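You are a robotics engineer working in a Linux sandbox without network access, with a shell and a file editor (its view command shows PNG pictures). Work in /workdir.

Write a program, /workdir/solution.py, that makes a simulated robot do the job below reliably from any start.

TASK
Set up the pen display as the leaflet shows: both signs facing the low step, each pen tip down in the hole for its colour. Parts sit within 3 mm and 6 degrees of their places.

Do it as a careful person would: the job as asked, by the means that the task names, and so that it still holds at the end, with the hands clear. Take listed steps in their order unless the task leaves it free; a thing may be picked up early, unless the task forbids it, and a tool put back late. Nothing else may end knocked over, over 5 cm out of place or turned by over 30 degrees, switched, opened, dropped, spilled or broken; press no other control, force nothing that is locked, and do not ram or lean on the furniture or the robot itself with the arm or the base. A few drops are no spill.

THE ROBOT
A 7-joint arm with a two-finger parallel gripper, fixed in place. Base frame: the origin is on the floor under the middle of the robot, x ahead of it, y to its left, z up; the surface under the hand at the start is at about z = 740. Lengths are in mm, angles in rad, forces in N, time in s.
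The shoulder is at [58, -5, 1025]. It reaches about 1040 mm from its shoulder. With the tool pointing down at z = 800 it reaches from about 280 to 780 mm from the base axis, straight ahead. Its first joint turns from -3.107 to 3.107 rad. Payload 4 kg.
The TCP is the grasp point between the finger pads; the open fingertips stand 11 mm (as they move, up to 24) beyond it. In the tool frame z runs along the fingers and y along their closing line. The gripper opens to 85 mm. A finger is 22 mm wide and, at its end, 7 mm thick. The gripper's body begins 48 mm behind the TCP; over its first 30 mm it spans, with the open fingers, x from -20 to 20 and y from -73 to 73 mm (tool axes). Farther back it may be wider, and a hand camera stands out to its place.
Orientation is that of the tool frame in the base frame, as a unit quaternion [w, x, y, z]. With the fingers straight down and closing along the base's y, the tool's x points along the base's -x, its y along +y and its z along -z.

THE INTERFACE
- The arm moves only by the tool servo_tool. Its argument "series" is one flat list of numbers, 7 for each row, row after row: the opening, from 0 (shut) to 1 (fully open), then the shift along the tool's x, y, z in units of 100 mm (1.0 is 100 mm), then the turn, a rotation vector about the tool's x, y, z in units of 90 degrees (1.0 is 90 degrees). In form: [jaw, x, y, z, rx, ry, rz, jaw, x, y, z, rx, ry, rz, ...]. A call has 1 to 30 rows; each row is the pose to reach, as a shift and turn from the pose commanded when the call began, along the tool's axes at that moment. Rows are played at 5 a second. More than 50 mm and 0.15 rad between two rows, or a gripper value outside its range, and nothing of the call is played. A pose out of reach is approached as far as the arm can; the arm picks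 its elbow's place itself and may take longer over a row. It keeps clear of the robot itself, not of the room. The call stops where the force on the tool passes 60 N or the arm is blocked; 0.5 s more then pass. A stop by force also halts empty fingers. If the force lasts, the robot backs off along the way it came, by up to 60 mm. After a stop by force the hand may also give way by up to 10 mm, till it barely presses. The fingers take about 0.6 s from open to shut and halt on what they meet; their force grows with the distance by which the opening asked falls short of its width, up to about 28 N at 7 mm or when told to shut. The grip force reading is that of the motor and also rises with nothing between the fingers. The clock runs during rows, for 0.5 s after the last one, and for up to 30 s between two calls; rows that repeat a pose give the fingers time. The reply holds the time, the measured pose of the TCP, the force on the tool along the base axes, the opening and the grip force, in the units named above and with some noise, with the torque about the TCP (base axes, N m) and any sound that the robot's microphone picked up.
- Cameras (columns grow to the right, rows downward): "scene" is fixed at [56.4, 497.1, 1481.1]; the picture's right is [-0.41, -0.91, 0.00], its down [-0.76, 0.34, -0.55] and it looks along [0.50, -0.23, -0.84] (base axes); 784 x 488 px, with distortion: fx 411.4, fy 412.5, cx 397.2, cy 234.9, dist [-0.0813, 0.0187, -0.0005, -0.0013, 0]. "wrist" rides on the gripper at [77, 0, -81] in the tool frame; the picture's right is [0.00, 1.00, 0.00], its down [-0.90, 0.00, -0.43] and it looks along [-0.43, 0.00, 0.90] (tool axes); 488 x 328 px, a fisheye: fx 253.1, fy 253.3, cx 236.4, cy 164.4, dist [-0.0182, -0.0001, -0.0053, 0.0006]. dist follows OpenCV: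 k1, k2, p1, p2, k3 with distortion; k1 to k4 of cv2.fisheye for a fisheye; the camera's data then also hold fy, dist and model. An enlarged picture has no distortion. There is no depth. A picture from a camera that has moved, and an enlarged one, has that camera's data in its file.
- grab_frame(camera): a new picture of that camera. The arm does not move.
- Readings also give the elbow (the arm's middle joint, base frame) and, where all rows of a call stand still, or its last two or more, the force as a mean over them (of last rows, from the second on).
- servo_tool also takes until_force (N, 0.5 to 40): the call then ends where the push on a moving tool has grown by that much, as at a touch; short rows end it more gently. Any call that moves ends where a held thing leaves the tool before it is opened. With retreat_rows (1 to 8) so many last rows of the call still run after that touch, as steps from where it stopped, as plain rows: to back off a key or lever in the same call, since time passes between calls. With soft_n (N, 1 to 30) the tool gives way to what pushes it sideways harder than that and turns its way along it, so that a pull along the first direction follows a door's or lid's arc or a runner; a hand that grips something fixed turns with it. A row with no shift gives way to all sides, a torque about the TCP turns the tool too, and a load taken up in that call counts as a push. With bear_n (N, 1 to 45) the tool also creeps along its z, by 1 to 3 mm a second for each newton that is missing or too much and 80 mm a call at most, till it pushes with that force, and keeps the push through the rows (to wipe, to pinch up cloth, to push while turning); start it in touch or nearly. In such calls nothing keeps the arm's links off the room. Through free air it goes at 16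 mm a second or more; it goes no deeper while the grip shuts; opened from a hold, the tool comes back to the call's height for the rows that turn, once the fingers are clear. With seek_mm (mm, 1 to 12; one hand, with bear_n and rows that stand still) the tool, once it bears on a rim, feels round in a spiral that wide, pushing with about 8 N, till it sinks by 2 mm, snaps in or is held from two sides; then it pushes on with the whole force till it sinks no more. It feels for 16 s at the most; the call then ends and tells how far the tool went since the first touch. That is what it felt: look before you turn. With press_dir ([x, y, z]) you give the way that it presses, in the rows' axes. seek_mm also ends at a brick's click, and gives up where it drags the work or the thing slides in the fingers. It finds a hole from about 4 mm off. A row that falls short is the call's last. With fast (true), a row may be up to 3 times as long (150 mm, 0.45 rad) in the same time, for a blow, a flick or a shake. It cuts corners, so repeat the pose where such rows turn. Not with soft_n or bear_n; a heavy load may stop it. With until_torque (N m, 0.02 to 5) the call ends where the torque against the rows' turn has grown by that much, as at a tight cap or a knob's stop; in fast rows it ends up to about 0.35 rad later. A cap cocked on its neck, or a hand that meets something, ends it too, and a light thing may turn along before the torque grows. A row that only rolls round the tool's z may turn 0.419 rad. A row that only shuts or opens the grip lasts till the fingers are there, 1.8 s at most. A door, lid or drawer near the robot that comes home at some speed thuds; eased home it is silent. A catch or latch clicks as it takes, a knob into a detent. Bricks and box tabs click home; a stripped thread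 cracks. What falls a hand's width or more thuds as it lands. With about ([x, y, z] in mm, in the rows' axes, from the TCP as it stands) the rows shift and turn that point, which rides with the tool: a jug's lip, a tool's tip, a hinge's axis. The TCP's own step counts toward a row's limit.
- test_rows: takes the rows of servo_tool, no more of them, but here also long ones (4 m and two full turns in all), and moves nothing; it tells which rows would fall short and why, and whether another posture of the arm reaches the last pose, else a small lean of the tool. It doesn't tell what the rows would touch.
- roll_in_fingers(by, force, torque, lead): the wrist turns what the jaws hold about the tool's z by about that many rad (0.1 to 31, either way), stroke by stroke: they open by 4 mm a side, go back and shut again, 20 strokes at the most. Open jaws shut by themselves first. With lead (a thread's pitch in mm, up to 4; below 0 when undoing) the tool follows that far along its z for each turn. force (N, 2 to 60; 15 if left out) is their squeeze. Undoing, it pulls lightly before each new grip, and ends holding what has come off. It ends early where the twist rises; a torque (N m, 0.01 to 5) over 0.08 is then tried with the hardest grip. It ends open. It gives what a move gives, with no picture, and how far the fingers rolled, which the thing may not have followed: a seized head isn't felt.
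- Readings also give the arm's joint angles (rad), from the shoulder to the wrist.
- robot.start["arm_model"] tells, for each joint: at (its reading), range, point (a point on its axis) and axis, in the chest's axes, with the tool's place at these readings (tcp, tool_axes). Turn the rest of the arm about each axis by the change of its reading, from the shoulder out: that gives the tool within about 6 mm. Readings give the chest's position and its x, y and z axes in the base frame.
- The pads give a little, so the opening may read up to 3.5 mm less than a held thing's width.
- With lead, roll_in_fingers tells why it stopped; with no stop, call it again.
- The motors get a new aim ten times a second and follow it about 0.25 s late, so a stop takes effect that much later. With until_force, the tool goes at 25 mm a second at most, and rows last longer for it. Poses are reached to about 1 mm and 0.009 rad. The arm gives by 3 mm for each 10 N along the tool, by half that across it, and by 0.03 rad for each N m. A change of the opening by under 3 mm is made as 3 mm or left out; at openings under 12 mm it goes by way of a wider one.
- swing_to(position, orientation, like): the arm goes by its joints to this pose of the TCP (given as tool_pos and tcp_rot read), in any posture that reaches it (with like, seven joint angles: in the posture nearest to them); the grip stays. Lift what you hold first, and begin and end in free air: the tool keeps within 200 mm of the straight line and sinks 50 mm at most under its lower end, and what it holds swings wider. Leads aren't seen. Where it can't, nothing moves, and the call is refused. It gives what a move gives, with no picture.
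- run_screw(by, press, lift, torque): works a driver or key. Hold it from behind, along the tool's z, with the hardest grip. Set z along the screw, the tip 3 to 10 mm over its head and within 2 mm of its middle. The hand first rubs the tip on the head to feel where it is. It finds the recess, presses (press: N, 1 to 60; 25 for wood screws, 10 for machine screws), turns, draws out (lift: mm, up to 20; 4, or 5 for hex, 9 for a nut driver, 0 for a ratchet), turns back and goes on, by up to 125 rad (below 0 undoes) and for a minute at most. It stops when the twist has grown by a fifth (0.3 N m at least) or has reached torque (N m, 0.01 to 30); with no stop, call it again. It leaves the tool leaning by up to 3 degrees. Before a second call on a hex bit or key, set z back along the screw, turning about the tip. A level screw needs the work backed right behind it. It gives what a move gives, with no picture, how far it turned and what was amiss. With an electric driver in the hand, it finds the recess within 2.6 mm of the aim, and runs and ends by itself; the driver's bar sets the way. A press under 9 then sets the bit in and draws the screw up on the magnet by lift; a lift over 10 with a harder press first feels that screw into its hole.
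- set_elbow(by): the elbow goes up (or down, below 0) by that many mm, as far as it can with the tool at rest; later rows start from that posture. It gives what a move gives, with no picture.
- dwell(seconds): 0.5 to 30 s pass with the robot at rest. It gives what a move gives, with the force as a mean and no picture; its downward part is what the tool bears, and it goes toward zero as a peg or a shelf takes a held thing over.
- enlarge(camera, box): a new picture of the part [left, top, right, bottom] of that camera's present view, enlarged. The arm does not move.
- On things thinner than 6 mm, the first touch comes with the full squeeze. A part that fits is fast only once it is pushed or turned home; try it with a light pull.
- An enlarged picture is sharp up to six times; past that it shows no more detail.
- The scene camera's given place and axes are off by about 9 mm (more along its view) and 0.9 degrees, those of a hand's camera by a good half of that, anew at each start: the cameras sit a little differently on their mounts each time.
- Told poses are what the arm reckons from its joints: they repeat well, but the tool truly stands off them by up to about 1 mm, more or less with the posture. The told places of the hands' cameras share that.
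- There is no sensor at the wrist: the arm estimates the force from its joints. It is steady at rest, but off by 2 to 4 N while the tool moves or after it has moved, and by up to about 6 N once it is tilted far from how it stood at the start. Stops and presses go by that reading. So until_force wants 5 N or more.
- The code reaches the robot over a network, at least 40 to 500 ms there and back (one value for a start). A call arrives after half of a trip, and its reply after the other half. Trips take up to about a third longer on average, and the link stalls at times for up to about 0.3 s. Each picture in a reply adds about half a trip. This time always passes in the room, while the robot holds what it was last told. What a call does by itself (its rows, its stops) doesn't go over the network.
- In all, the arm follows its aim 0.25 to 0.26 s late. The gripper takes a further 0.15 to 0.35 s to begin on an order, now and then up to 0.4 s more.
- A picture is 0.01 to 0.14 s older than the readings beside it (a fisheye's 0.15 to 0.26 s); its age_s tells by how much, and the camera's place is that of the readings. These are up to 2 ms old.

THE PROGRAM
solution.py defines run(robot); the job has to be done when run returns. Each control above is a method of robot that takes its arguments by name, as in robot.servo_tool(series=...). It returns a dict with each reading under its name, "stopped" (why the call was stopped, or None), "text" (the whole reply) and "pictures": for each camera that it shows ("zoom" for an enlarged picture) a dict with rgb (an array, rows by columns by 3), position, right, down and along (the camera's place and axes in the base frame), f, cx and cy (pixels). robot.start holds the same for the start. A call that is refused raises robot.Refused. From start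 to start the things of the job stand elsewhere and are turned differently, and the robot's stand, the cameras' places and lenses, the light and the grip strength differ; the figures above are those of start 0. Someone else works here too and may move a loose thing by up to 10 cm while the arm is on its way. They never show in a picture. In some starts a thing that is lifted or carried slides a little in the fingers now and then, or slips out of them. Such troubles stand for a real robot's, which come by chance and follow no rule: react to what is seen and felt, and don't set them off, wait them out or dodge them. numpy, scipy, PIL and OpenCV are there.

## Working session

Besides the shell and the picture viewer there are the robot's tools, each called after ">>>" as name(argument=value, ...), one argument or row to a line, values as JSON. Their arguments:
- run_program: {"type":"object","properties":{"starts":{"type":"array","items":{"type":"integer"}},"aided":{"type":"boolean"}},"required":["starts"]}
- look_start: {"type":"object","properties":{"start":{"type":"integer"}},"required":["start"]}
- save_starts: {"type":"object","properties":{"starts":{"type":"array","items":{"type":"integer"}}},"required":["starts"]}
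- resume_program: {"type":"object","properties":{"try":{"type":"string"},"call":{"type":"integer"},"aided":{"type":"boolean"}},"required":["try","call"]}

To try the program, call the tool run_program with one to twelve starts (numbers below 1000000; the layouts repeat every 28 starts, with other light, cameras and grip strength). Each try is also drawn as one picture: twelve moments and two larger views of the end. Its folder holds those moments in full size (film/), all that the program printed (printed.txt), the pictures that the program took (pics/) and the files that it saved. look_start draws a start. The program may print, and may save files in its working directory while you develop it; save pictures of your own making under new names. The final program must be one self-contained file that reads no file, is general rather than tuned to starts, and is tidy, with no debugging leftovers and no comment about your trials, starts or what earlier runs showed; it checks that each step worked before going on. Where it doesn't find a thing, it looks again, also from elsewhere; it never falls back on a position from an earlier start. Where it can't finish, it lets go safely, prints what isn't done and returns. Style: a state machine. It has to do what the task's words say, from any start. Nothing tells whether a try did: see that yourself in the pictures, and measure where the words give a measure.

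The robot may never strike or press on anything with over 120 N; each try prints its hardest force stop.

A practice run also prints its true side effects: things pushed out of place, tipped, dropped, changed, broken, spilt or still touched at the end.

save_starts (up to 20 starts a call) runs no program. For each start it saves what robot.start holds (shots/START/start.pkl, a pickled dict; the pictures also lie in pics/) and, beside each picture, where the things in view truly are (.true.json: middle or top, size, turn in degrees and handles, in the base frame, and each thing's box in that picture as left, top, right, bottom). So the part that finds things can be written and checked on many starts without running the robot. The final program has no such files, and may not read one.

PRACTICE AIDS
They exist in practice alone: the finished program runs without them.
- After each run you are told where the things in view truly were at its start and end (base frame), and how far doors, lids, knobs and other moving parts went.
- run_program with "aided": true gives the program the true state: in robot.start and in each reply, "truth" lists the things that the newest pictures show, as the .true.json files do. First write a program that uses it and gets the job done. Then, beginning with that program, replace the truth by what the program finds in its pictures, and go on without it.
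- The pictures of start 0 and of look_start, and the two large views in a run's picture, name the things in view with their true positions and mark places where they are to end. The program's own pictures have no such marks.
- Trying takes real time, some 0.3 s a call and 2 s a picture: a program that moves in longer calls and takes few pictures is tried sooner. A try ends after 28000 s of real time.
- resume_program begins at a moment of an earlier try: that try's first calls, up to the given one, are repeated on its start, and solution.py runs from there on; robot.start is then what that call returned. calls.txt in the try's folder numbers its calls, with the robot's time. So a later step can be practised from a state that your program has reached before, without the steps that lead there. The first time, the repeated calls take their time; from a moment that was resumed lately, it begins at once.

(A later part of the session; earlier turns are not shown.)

>>> resume_program(
  try="039_start212",
  call=153,
  aided=true,
)

```text
start 212: the program ran to its end; ended at 355 s after 36 calls; force stops 0; side effects: pd price is still touched; picture: runs/040_start212/film.png
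truly, at the start (base frame, mm): resin base middle [442.0, 33.0, 752.0], turned -177.0 degrees; stepped side middle [528.0, 398.0, 846.0], turned -91.0 degrees; stepped side middle [527.0, 323.0, 846.0], turned -91.0 degrees; riser block middle [533.0, 215.0, 777.0], turned -82.0 degrees; pen rail middle [363.0, 326.0, 770.0], turned -91.0 degrees; pen rail middle [420.0, 325.0, 770.0], turned -91.0 degrees; header sign middle [596.0, -288.0, 775.0], turned -98.0 degrees; price sign middle [532.0, -279.0, 766.0], turned -98.0 degrees; green click pen middle [385.0, -319.0, 830.0], turned -98.0 degrees; blue click pen middle [453.0, -267.0, 830.0], turned -98.0 degrees; purple click pen middle [400.0, -202.0, 830.0], turned -98.0 degrees; red click pen middle [443.0, -329.0, 830.0], turned -98.0 degrees; gold click pen middle [460.0, -208.0, 830.0], turned -98.0 degrees; pink click pen middle [393.0, -259.0, 830.0], turned -98.0 degrees; stand parts board middle [471.0, 324.0, 753.0], turned -91.0 degrees
truly, at the end (base frame, mm): resin base middle [442.0, 33.0, 752.0], turned -177.0 degrees; stepped side middle [367.0, 28.0, 852.0], turned -177.0 degrees; stepped side middle [517.0, 37.0, 852.0], turned -177.0 degrees; riser block middle [444.0, 9.0, 777.0], turned -177.0 degrees; pen rail middle [441.0, 55.0, 816.0], turned -177.0 degrees; pen rail middle [443.0, 9.0, 848.0], turned -177.0 degrees; header sign middle [596.0, -288.0, 775.0], turned -98.0 degrees; price sign middle [440.0, 89.0, 810.0], turned -176.0 degrees; green click pen middle [385.0, -319.0, 830.0], turned -98.0 degrees; blue click pen middle [453.0, -267.0, 830.0], turned -98.0 degrees; purple click pen middle [400.0, -202.0, 830.0], turned -98.0 degrees; red click pen middle [443.0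, -329.0, 830.0], turned -98.0 degrees; gold click pen middle [460.0, -208.0, 830.0], turned -98.0 degrees; pink click pen middle [393.0, -259.0, 830.0], turned -98.0 degrees; stand parts board middle [471.0, 324.0, 753.0], turned -91.0 degrees; pen display leaflet middle [784.0, -20.0, 873.0], turned -88.0 degrees
 36.2] F [-1.43  -2.428  2.1  ] | pen r [  0.5 -21.3  51.9] y-0.000 t0; pen r [ 0.9 24.8 83.9] y-0.000 t0; price [ -0.2 -54.3  31.9] y-0.000 t4; resin [  0.7   0.8 -12.1] y-0.000 t0; stepp [-74.4   0.7  87.9] y-0.000 t0; stepp [75.8  1.8 87.9] y-0.000 t0
h13 True think [  0.6 -54.9  32.5] F [-1.713 -0.21   1.7  ] | pen r [  0.5 -21.3  51.9] y-0.000 t0; pen r [ 0.9 24.8 83.9] y-0.000 t0; price [  0.8 -54.3  28.9] y-0.000 t4; resin [  0.7   0.8 -12.1] y-0.000 t0; stepp [-74.4   0.7  87.9] y-0.000 t0; stepp [75.8  1.8 87.9] y-0.000 t0
h11 True think [ -0.1 -54.7  31.9] F [ 1.083 -0.357  4.2  ] | pen r [  0.5 -21.3  51.9] y-0.000 t0; pen r [-0.1 24.8 83.9] y-0.000 t0; price [ -0.2 -54.3  27.9] y-0.000 t4; resin [  0.7   0.8 -12.1] y-0.000 t0; stepp [-75.4   0.8  87.9] y-0.000 t0; stepp [74.8  1.9 87.9] y-0.000 t1
h9 True think [  0.2 -54.6  30.8] F [ 1.966 -0.704  7.3  ] | pen r [  0.5 -21.3  51.9] y-0.000 t0; pen r [-0.1 24.8 83.9] y-0.000 t0; price [ -0.2 -54.3  26.9] y-0.000 t4; resin [  0.7   0.8 -12.1] y-0.000 t0; stepp [-74.4   0.7  87.9] y-0.000 t0; stepp [73.8  1.9 87.9] y-0.000 t1
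h7 True think [ -0.1 -54.2  24.7] F [ 1.892 -0.2    2.2  ] | pen r [ -0.5 -21.2  51.9] y-0.000 t0; pen r [-1.1 23.9 83.9] y-0.000 t0; price [ -0.2 -54.3  20.9] y-0.000 t4; resin [  0.7   0.8 -12.1] y-0.000 t0; stepp [-76.4   0.8  87.9] y-0.000 t1; stepp [73.8  1.9 87.9] y-0.000 t1
h5 True think [ -0.1 -54.2  24.6] F [1.503 0.021 2.4  ] | pen r [ -0.5 -21.2  51.9] y-0.000 t0; pen r [-1.1 23.9 83.9] y-0.000 t0; price [ -0.2 -54.3  20.9] y-0.000 t4; resin [  0.7   0.8 -12.1] y-0.000 t0; stepp [-76.4   0.8  87.9] y-0.000 t1; stepp [73.8  1.9 87.9] y-0.000 t1
up15 think [ -0.1 -54.8  35.7] F [ 0.173 -0.51  -0.5  ] | pen r [ -0.5 -21.2  51.9] y-0.000 t0; pen r [-1.1 23.9 83.9] y-0.000 t0; price [ -0.2 -54.3  31.9] y-0.000 t4; resin [  0.7   0.8 -12.1] y-0.000 t0; stepp [-76.4   0.8  87.9] y-0.000 t1; stepp [72.8  2.  87.9] y-0.000 t1
up20 think [ -0.6 -57.   39.9] F [ 0.42  -1.524  0.5  ] | pen r [ -0.5 -21.2  51.9] y-0.000 t0; pen r [-2.1 23.9 83.9] y-0.000 t0; price [ -0.3 -56.3  35.9] y-0.000 t4; resin [  0.7   0.8 -12.1] y-0.000 t0; stepp [-77.4   0.9  87.9] y-0.000 t2; stepp [71.8  2.  87.9] y-0.000 t2
up30 think [ -0.1 -55.2  50. ] F [-0.594 -1.771  0.2  ] | pen r [  0.5 -21.3  51.9] y-0.000 t0; pen r [ 0.9 24.8 83.9] y-0.000 t0; price [ -0.3 -55.3  45.9] y0.017 t4; resin [  0.7   0.8 -12.1] y-0.000 t0; stepp [-74.4   0.7  87.9] y-0.000 t0; stepp [75.8  1.8 87.9] y-0.000 t0
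```

```bash
cd /workdir/dev; wc -l p*_*.py hooks.py mk.sh; cat mk.sh; cat faults.txt; ls /workdir /workdir/runs | tail -80
```

```text
   234 p1_geom.py
   258 p2_vision.py
   216 p3_arm.py
   321 p4_world.py
   228 p5_look.py
   182 p6_move.py
   546 p7_job.py
    34 pen_test.py
    29 plan_test.py
    91 hooks.py
     6 mk.sh
  2145 total
#!/bin/bash
# mk.sh        -> development build (with log lines);  mk.sh final -> clean build
cd /workdir/dev
if [ "$1" = final ]; then cat p[0-9]_*.py | grep -v '#dbg' > ../solution.py
else cat p[0-9]_*.py dbg.py $1 > ../solution.py; fi
python3 -m py_compile ../solution.py
{109: {"until": 5},
 117: {"price sign": (30,), "header sign": (30,), "until": 5},
 118: {"price sign": (50,), "header sign": (50,), "until": 5},
 119: {"price sign": (70,), "header sign": (70,), "until": 5},
 120: {"price sign": (0,.12), "header sign": (0,.1), "until": 5},
 121: {"price sign": (0,.18), "header sign": (0,.15), "until": 5},
 122: {"price sign": (40,), "header sign": (60,), "until": 5},
}
022_start19
022_start20
022_start22
022_start23
022_start25
023_start0
024_start0
025_start17
025_start22
025_start23
025_start25
025_start45
025_start47
025_start48
025_start51
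026_start101
026_start102
026_start103
026_start104
026_start105
026_start22
026_start23
026_start45
027_start101
028_start101
029_start101
029_start105
029_start23
030_start101
030_start105
030_start106
030_start107
030_start108
031_start201
031_start202
031_start203
031_start204
031_start205
031_start206
031_start207
031_start208
032_start105
032_start107
032_start108
032_start109
032_start110
032_start201
033_start108
033_start109
033_start110
033_start111
033_start112
033_start113
033_start114
033_start115
033_start116
034_start108
034_start109
034_start111
034_start113
035_start109
036_start109
037_start109
038_start117
038_start118
038_start119
038_start120
039_start209
039_start210
039_start211
039_start212
039_start213
039_start214
039_start215
039_start216
039_start217
039_start218
039_start219
039_start220
040_start212
```

```bash
cd /workdir/dev; cat p1_geom.py p3_arm.py
```

```text
"""Assembles the pen display: sides, riser, rails, signs and pens, in the leaflet's order.

Every part is found by fitting its edge model to pictures of the hand camera.
Lengths are in mm, angles in rad, poses are 4 x 4 matrices in the robot's base frame.
"""
from functools import lru_cache
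from itertools import islice

import cv2
import numpy as np
from scipy.optimize import linear_sum_assignment
from scipy.spatial.transform import Rotation

TABLE_Z = 740.0
UP = np.array([0.0, 0.0, 1.0])


# ---------------------------------------------------------------- poses

def pose(p=(0, 0, 0), turn=(0, 0, 0)):
    T = np.eye(4)
    T[:3, :3] = Rotation.from_rotvec(np.asarray(turn, float)).as_matrix()
    T[:3, 3] = p
    return T


def shift(x=0.0, y=0.0, z=0.0):
    return pose((x, y, z))


def flat(x, y, z, yaw):
    return pose((x, y, z), (0, 0, yaw))


def inv(T):
    out = np.eye(4)
    out[:3, :3] = T[:3, :3].T
    out[:3, 3] = -T[:3, :3].T @ T[:3, 3]
    return out


def apply(T, points):
    return np.asarray(points, float) @ T[:3, :3].T + T[:3, 3]


def twist(T):
    """A pose as six numbers: its shift and its rotation vector."""
    return np.r_[T[:3, 3], Rotation.from_matrix(T[:3, :3]).as_rotvec()]


def untwist(d):
    return pose(d[:3], d[3:])


def turn_about(point, turn):
    return shift(*point) @ pose(turn=turn) @ shift(*-np.asarray(point, float))


def yaw_of(T):
    return np.arctan2(T[1, 0], T[0, 0])


def wrap(angle):
    return (angle + np.pi) % (2 * np.pi) - np.pi


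def angle_of(cosine):
    return np.arccos(min(max(cosine, -1.0), 1.0))


def unit(v):
    return v / (np.linalg.norm(v, axis=-1, keepdims=True) + 1e-12)


def main_direction(points):
    """The heading along which the points spread most, seen from above."""
    along = np.linalg.svd(points[:, :2] - points[:, :2].mean(0), full_matrices=False)[2][0]
    return np.arctan2(along[1], along[0])


def apart(A, B):
    """The distance and the angle between two poses."""
    d = twist(inv(A) @ B)
    return np.linalg.norm(d[:3]), np.linalg.norm(d[3:])


def hand_down(p, yaw, lean=0.0):
    """Fingers down at p with the camera's side toward yaw; lean tips the wrist toward the camera's side."""
    return flat(*p, yaw) @ pose(turn=(0, lean, 0)) @ pose(turn=(np.pi, 0, 0))


# ---------------------------------------------------------------- shapes

class Shape:
    """Edges to look for and boxes that hide what is behind them."""

    def __init__(self, edges, boxes, spacing=2.5):
        self.boxes = np.array(boxes, float).reshape(-1, 2, 3)
        self.low, self.high = self.boxes[:, 0].min(0), self.boxes[:, 1].max(0)
        self.middle = (self.low + self.high) / 2
        self.edges, points, tangents = edges, [], []
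        for a, b in np.array(edges, float):
            length = np.linalg.norm(b - a)
            n = max(3 if length > 3.5 else 1, int(length / spacing))
            along = 0.5 + (np.arange(n) - (n - 1) / 2) / n * max(0.6, 1 - 2 / length)
            points.append(a + along[:, None] * (b - a))
            tangents.append(np.tile((b - a) / length, (n, 1)))
        self.points, self.tangents = np.vstack(points), np.vstack(tangents)
        self.corners = np.array([[b[i, 0], b[j, 1], b[k, 2]] for b in self.boxes
                                 for i in (0, 1) for j in (0, 1) for k in (0, 1)])


def ray_hits(eye, points, boxes, margin):
    """Which rays from eye to the points pass through one of the boxes, grown by margin."""
    rays = points - eye
    rays = np.where(np.abs(rays) < 1e-9, 1e-9, rays)[:, None]
    a, b = (boxes[:, 0] - margin - eye) / rays, (boxes[:, 1] + margin - eye) / rays
    enter, leave = np.minimum(a, b).max(2), np.maximum(a, b).min(2)
    return ((enter < leave) & (enter < 1) & (leave > 0)).any(1)


def loop(points):
    return list(zip(points, points[1:] + points[:1]))


def rectangle(x, y, z, dx, dy):
    return loop([(x + i * dx / 2, y + j * dy / 2, z) for i, j in ((-1, -1), (1, -1), (1, 1), (-1, 1))])


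def circle(x, y, z, diameter):
    """Short tangents all round a circle."""
    r, edges = diameter / 2, []
    for a in np.arange(16) * np.pi / 8:
        c, s = np.cos(a), np.sin(a)
        edges.append(((x + r * c + s, y + r * s - c, z), (x + r * c - s, y + r * s + c, z)))
    return edges


def block(dx, dy, z0, z1, x=0.0, y=0.0):
    return [(x - dx / 2, y - dy / 2, z0), (x + dx / 2, y + dy / 2, z1)]


def block_edges(dx, dy, z0, z1, x=0.0, y=0.0):
    top, bottom = rectangle(x, y, z1, dx, dy), rectangle(x, y, z0, dx, dy)
    return top + bottom + [(a[0], b[0]) for a, b in zip(top, bottom)]


def plate_edges(profile, place, thickness):
    """Edges of a plate cut to a profile; place(u, v, w) gives the point at depth w."""
    faces = [[place(u, v, w) for u, v in profile] for w in (-thickness / 2, thickness / 2)]
    return loop(faces[0]) + loop(faces[1]) + list(zip(*faces))


def side_shape():
    profile = [(-40, -14), (40, -14), (40, 0), (68, 0), (68, 190), (61.4, 190), (59.4, 188), (59.4, 178),
               (54.6, 178), (54.6, 188), (52.6, 190), (46, 190), (46, 80), (32, 80), (32, 92), (16, 92), (16, 80),
               (2, 80), (2, 48), (-14, 48), (-14, 60), (-30, 60), (-30, 48), (-43, 48), (-43, 26), (-49.6, 26),
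               (-51.6, 24), (-51.6, 14), (-56.4, 14), (-56.4, 24), (-58.4, 26), (-66, 26), (-66, 0), (-40, 0)]
    spans = [(-40, 40, -14, 1), (-66, 68, 0, 14), (-66, -56.4, 0, 25), (-51.6, 68, 0, 25), (-43, 68, 0, 48),
             (-30, -14, 0, 60), (2, 68, 0, 80), (16, 32, 0, 92), (46, 68, 0, 178), (46, 54.6, 0, 189),
             (59.4, 68, 0, 189)]
    return Shape(plate_edges(profile, lambda u, v, w: (w, u, v), 6),
                 [[(-3, a, z0), (3, b, z1)] for a, b, z0, z1 in spans])


def sign_shape(height, notch):
    half = [(69.6, 0), (71.4, 1.8), (71.4, notch), (78.6, notch), (78.6, 1.8), (80.4, 0), (95, 0),
            (95, height - 4), (91, height)]
    profile = half + [(-u, v) for u, v in half[::-1]]
    return Shape(plate_edges(profile, lambda u, v, w: (u, w, v), 4),
                 [block(190, 4, notch, height - 4), block(182, 4, notch, height), block(142.8, 4, 0, height),
                  block(16.4, 4, 0, height - 4, x=86.8), block(16.4, 4, 0, height - 4, x=-86.8)])


def board(*fittings):
    blocks = [(230, 280, -18, 0), *fittings]
    return Shape([edge for sizes in blocks for edge in block_edges(*sizes)], [block(*sizes) for sizes in blocks], spacing=4)


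def joined(pieces):
    """One shape made of several, each given with its shift. Pens only hide things in it."""
    edges = [(np.add(a, at), np.add(b, at)) for shape, at in pieces if shape is not PEN for a, b in shape.edges]
    return Shape(edges, np.vstack([shape.boxes + at for shape, at in pieces]), spacing=4)


def holes(y, z, diameter):
    return [edge for x in (-40, 0, 40) for edge in circle(x, y, z, diameter)]


BASE = Shape(rectangle(0, 0, 0, 240, 160) + rectangle(-75, 0, 0, 6.5, 80.6) + rectangle(75, 0, 0, 6.5, 80.6)
             + rectangle(0, 24, 0, 120.8, 36.8) + holes(-22, 0, 10), [block(240, 160, -24, 0)])
SIDE = side_shape()
SIDE_STEPS = Shape([(a, b) for a, b in SIDE.edges if a[0] != b[0]], SIDE.boxes, spacing=1.2)
RISER = Shape(block_edges(120, 36, 0, 38) + holes(0, 38, 10), [block(120, 36, 0, 38)])
RAIL = Shape(block_edges(180, 36, 0, 8) + holes(0, 8, 13.5) + rectangle(-75, 0, 8, 7, 17) + rectangle(75, 0, 8, 7, 17),
             [block(180, 36, 0, 8)])
HEADER = sign_shape(50, 12)
PRICE = sign_shape(32, 10)
PEN = Shape(block_edges(11, 11, 0, 145), [block(7.7, 7.7, 14, 136), block(1, 1, 0, 145)])
PEN_COLOURED = (20, 134, 137, 137.1, 145), (5.5, 5.5, 4, 2.8, 2.5)
BOARD = board()
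PARTS_BOARD = board((7, 100, 0, 8, -61, -80), (7, 100, 0, 8, 61, -80))
PEN_BOARD = board((160, 28, 0, 40, 0, -100), (160, 28, 0, 40, 0, -40))


def finger_reach(width):
    """How far the fingertips stand beyond the TCP."""
    return 24.5 - 13 * (width / 85) ** 2


def hand_boxes(width):
    """Boxes round the hand in the tool frame, at this opening."""
    w, tip = width / 2, finger_reach(width)
    fingers = [(11, w, w + 9, tip - 8, tip), (11, w, w + 14, tip - 38, tip - 8),
               (19, max(w - 8, 1), min(w + 30, 73), tip - 55, tip - 38), (19, 1, min(w + 46, 73), -48, tip - 55)]
    boxes = [[(-x, min(s * a, s * b), z0), (x, max(s * a, s * b), z1)] for x, a, b, z0, z1 in fingers for s in (-1, 1)]
    links = [block(42, 2 * min(w + 53, 73), -58, -46), block(42, 2 * min(w + 62, 73), -85, -58)]
    return np.array(boxes + links + [block(76, 76, -300, -85), block(20, 36, -128, -85, x=-48)], float)


@lru_cache(maxsize=None)
def hand_points(width):
    """Points all over the hand and its cameras, in the tool frame."""
    cameras = [block(62, 30, -125, -80, x=69), block(34, 92, -175, -140, x=55)]
    return np.vstack([box_points(box) for box in list(hand_boxes(width)) + cameras])


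def box_points(box, spacing=7.0):
    """Points on the faces of a box."""
    low, high = np.asarray(box, float)
    ticks = [np.linspace(a, b, 2 + int((b - a) / spacing)) for a, b in zip(low, high)]
    points = np.stack(np.meshgrid(*ticks), -1).reshape(-1, 3)
    return points[((points == low) | (points == high)).any(1)]


# ---------------------------------------------------------------- arm and cameras

class Trouble(Exception):
    """A step did not work out."""


def reading_pose(reply):
    w, x, y, z = reply["tcp_rot"]
    return pose(reply["tool_pos"], Rotation.from_quat([x, y, z, w]).as_rotvec())


def camera_pose(picture):
    axes = np.array([picture["right"], picture["down"], picture["along"]], float).T
    return pose(picture["position"], Rotation.from_matrix(axes).as_rotvec())


class Arm:
    """Moves the tool to poses in the base frame. T is where it stands, aim where it would if nothing pushed it."""

    known = True

    def __init__(self, robot):
        self.robot = robot
        self.jaw = 1.0
        self.note(robot.start)
        self.aim = self.T
        model = robot.start["arm_model"]
        shoulder, elbow, wrist = (np.array(model["point"][k], float) for k in (1, 3, 5))
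        self.shoulder = np.array([*model["point"][0][:2], shoulder[2]]) + robot.start["chest position"]
        self.wrist = np.array([0, 0, -np.linalg.norm(wrist - model["tcp"])])
        self.links = np.linalg.norm(elbow - shoulder), np.linalg.norm(wrist - elbow)
        self.most_bend = model["range"][5][1] - 0.1

    def note(self, reply):
        self.reply = reply
        self.T = reading_pose(reply)
        self.width = float(reply["grip_width"])
        self.force = np.array(reply["force"], float)
        self.joints = np.array(reply["joint angles"], float)

    @property
    def holding(self):
        return self.jaw == 0 and self.width > 1.5 and "left the tool" not in str(self.reply["stopped"])

    def series(self, poses):
        back, rows = inv(self.aim), []
        for T in poses:
            d = twist(back @ T)
            rows += [self.jaw, *d[:3] / 100, *d[3:] / (np.pi / 2)]
        return [float(v) for v in rows]

    def play(self, poses, touching=False, **options):
        """Runs through the poses. Tells whether the last one was reached without a stop."""
        for k in range(0, len(poses), 20):
            part = poses[k:k + 20]
            self.note(self.robot.servo_tool(series=self.series(part), **options))
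            stopped = bool(self.reply["stopped"])
            unfinished = k + 20 < len(poses)
            self.aim = part[-1] if (touching or unfinished) and not stopped else self.T
            if self.jaw == 0 and not self.holding:
                self.jaw = 0.2
                raise Trouble("the fingers are empty")
            if stopped:
                return False
        return True

    def line(self, goal, step=25.0, start=None):
        start = self.aim if start is None else start
        turn = Rotation.from_matrix(goal[:3, :3] @ start[:3, :3].T).as_rotvec()
        way = goal[:3, 3] - start[:3, 3]
        n = int(max(1, np.ceil(np.linalg.norm(way) / step), np.ceil(np.linalg.norm(turn) / 0.135)))
        return [shift(*way * k / n) @ turn_about(start[:3, 3], turn * k / n) @ start for k in range(1, n + 1)]

    def move(self, goal, step=25.0, **options):
        return self.play(self.line(goal, step) + [goal], **options)

    def open_to(self, width, goal=None):
        self.jaw = float(np.clip(width / 85, 0, 1))
        self.play([self.aim if goal is None else goal] * 3, touching=True)

    def keep_elbow_up(self):
        if self.reply["elbow"][2] < self.shoulder[2] + 130 and self.stretch(self.T) < -60:
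            log("  elbow", self.reply["elbow"], self.joints)  #dbg
            self.note(self.robot.set_elbow(by=300))
            self.aim = self.T
            log("  elbow", self.reply["elbow"], self.joints)  #dbg

    @property
    def twisted(self):
        return abs(self.joints[2]) > 2.2

    def unwind(self, height):
        """Swings into the usual posture, with the hand at this height in front of the robot."""
        bearing = float(np.clip(np.arctan2(self.T[1, 3], self.T[0, 3]), -0.8, 0.8))
        goal = hand_down([*(self.shoulder[:2] + 450 * np.array([np.cos(bearing), np.sin(bearing)])), height], bearing)
        log("  unwind", self.joints)  #dbg
        self.note(self.robot.swing_to(position=goal[:3, 3].tolist(), like=[bearing, 0.3, 0, 1.2, 0, 1.6, 0],
                                      orientation=np.roll(Rotation.from_matrix(goal[:3, :3]).as_quat(), 1).tolist()))
        self.aim = self.T
        log("  unwound", self.joints)  #dbg

    def roll_at(self, goal):
        """The wrist's roll at the goal, with the camera facing away from the robot as zero."""
        return wrap(yaw_of(goal) - np.arctan2(goal[1, 3], goal[0, 3]))

    def stretch(self, T):
        """How far out of easy reach T is: too far, too near or with the wrist bent too much. Below zero if it is within."""
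        (upper, fore), way = self.links, apply(T, self.wrist) - self.shoulder
        far = np.linalg.norm(way)
        slope = np.arcsin(way[2] / far) - angle_of((far ** 2 + fore ** 2 - upper ** 2) / (2 * far * fore))
        bend = angle_of(np.cos(slope) * unit(way[:2]) @ T[:2, 2] + np.sin(slope) * T[2, 2])
        near = max(265 - np.linalg.norm(way[:2]), 300 - far)
        return max(far - (upper + fore - 10), 4 * near, 600 * (bend - self.most_bend))

    def headroom(self, T, most):
        """How far the tool can rise from T, up to most."""
        return next((h - 2 for h in np.arange(2, most, 2) if self.stretch(shift(0, 0, h) @ T) > 0), most)

    def reachable(self, T, pivot=None):
        """T, tipped toward or away from the robot, about the pivot or the TCP, by as much as it takes to reach it."""
        pivot = T[:3, 3] if pivot is None else pivot
        axis = unit(np.cross(pivot - self.shoulder, UP))
        tipped = (turn_about(pivot, axis * lean) @ T for step in np.arange(0, 1.0, 0.02) for lean in (step, -step))
        return next((E for E in tipped if self.stretch(E) <= 0), T)

    def crossing(self, start, goal):
        """Poses on a way between two poses that keeps off the robot's stand and the wrist within its range."""
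        sweep_angle = wrap(np.arctan2(goal[1, 3], goal[0, 3]) - np.arctan2(start[1, 3], start[0, 3]))
        roll = self.joints[6] + wrap(self.roll_at(start) - self.joints[6])
        slack = np.clip(self.joints[6] - roll, -0.3, 0.3)
        spin = wrap(self.roll_at(goal) + slack) - slack - roll + sweep_angle
        if abs(spin) > 5.5 and abs(roll + wrap(spin) - sweep_angle) < np.pi + 0.15:
            spin = wrap(spin)
        tilt = twist(inv(flat(0, 0, 0, spin) @ start) @ goal)[3:]
        way = goal[:3, 3] - start[:3, 3]
        n = int(max(2, np.ceil(np.linalg.norm(way) / 29), np.ceil((abs(spin) + np.linalg.norm(tilt)) / 0.13)))
        least = min(300, *(np.linalg.norm(E[:2, 3] - self.shoulder[:2]) for E in (start, goal)))
        poses = []
        for s in np.arange(n + 1) / n:
            T = flat(0, 0, 0, spin * s) @ start @ pose(turn=tilt * s)
            T[:3, 3] = start[:3, 3] + way * s
            out = T[:2, 3] - self.shoulder[:2]
            T[:2, 3] = self.shoulder[:2] + unit(out) * max(np.linalg.norm(out), least)
            poses.append(T)
        return poses

    def through(self, poses, step=30.0):
        """The poses with so many between them that no row is too long."""
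        rows, last = [], self.aim
        for T in poses:
            rows += self.line(T, step, last)
            last = T
        return rows


class Eyes:
    """Takes pictures, without their colour cast, and keeps the hand camera's true place on the hand."""

    def __init__(self, robot, arm):
        self.robot, self.arm = robot, arm
        first = robot.start["pictures"]["wrist"]
        self.told_mount = inv(arm.T) @ camera_pose(first)
        self.mount = self.told_mount
        colours = np.reshape(first["rgb"], (-1, 3)).astype(float)
        self.white = np.sqrt(3) * np.median(unit(colours[colours.sum(1) >= np.median(colours.sum(1))]), 0)
        self.lens = self.hand_view(first)

    def hand_view(self, picture):
        balanced = dict(picture, rgb=picture["rgb"] / self.white)
        return View(balanced, camera_pose(picture) @ inv(self.told_mount), self.mount, self.arm.width)

    def wide(self):
        return self.hand_view(self.robot.grab_frame(camera="wrist")["pictures"]["wrist"])

    def close(self, shape, T, others, margin=10):
        """An enlarged picture of the hand camera that holds what it can see of the shape."""
        self.lens.carrier, self.lens.mount, self.lens.width = self.arm.T, self.mount, self.arm.width
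        points, _ = visible_edges(shape, T, self.lens, others)
        if not len(points):
            return self.wide()
        pixels = self.lens.pixels(apply(T, points))
        size = np.array(self.lens.valid.shape[::-1], float)
        low, high = np.clip(pixels.min(0) - margin, 0, size), np.clip(pixels.max(0) + margin, 0, size)
        half = np.clip((high - low) / 2, 45, 160)
        middle = np.clip((low + high) / 2, half, size - half)
        box = [float(v) for v in (*(middle - half), *(middle + half))]
        return self.hand_view(self.robot.enlarge(camera="wrist", box=box)["pictures"]["zoom"])


def calibrate(views, poses, mount):
    """The hand camera's mount and the base's pose that agree best with all views of the base.

    poses holds the base as fitted to each view alone."""
    readings = []
    for view, T in zip(views, poses):
        offsets, weights, _, points = edge_terms(BASE, T, view, [], 1.5)
        at, normals = normals_in(view, inv(view.camera) @ T, *visible_edges(BASE, T, view, []))
        readings.append((view, points, at + offsets[:, None] * normals, normals, weights))
    start = flat(*np.mean([T[:2, 3] for T in poses], 0), TABLE_Z + 24, yaw_of(poses[0]))
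    weights = np.concatenate([r[4] for r in readings])
    spread = np.array([5, 5, 5, 0.012, 0.012, 0.012, 20, 20, 0.15, 1e-4, 1e-4, 0.1])

    def misses(x):
        base, eye = start @ untwist(x[6:]), mount @ untwist(x[:6])
        return np.concatenate([((view.project(apply(inv(view.carrier @ eye) @ base, points)) - seen) * normals).sum(1)
                               for view, points, seen, normals, _ in readings])

    x = np.zeros(12)
    for scale in (100, 10, 3, 1.5, 1, 1, 1):
        miss = misses(x)
        slopes = np.stack([(misses(x + 1e-5 * axis) - miss) / 1e-5 for axis in np.eye(12)], -1)
        w = 0.1 * weights / (1 + (miss / scale) ** 2)
        x -= np.linalg.solve((slopes.T * w) @ slopes + np.diag(spread ** -2.0), (slopes.T * w) @ miss + x / spread ** 2)
    return mount @ untwist(x[:6]), start @ untwist(x[6:]), float(np.percentile(np.abs(misses(x)[weights > 0.2]), 85))
```

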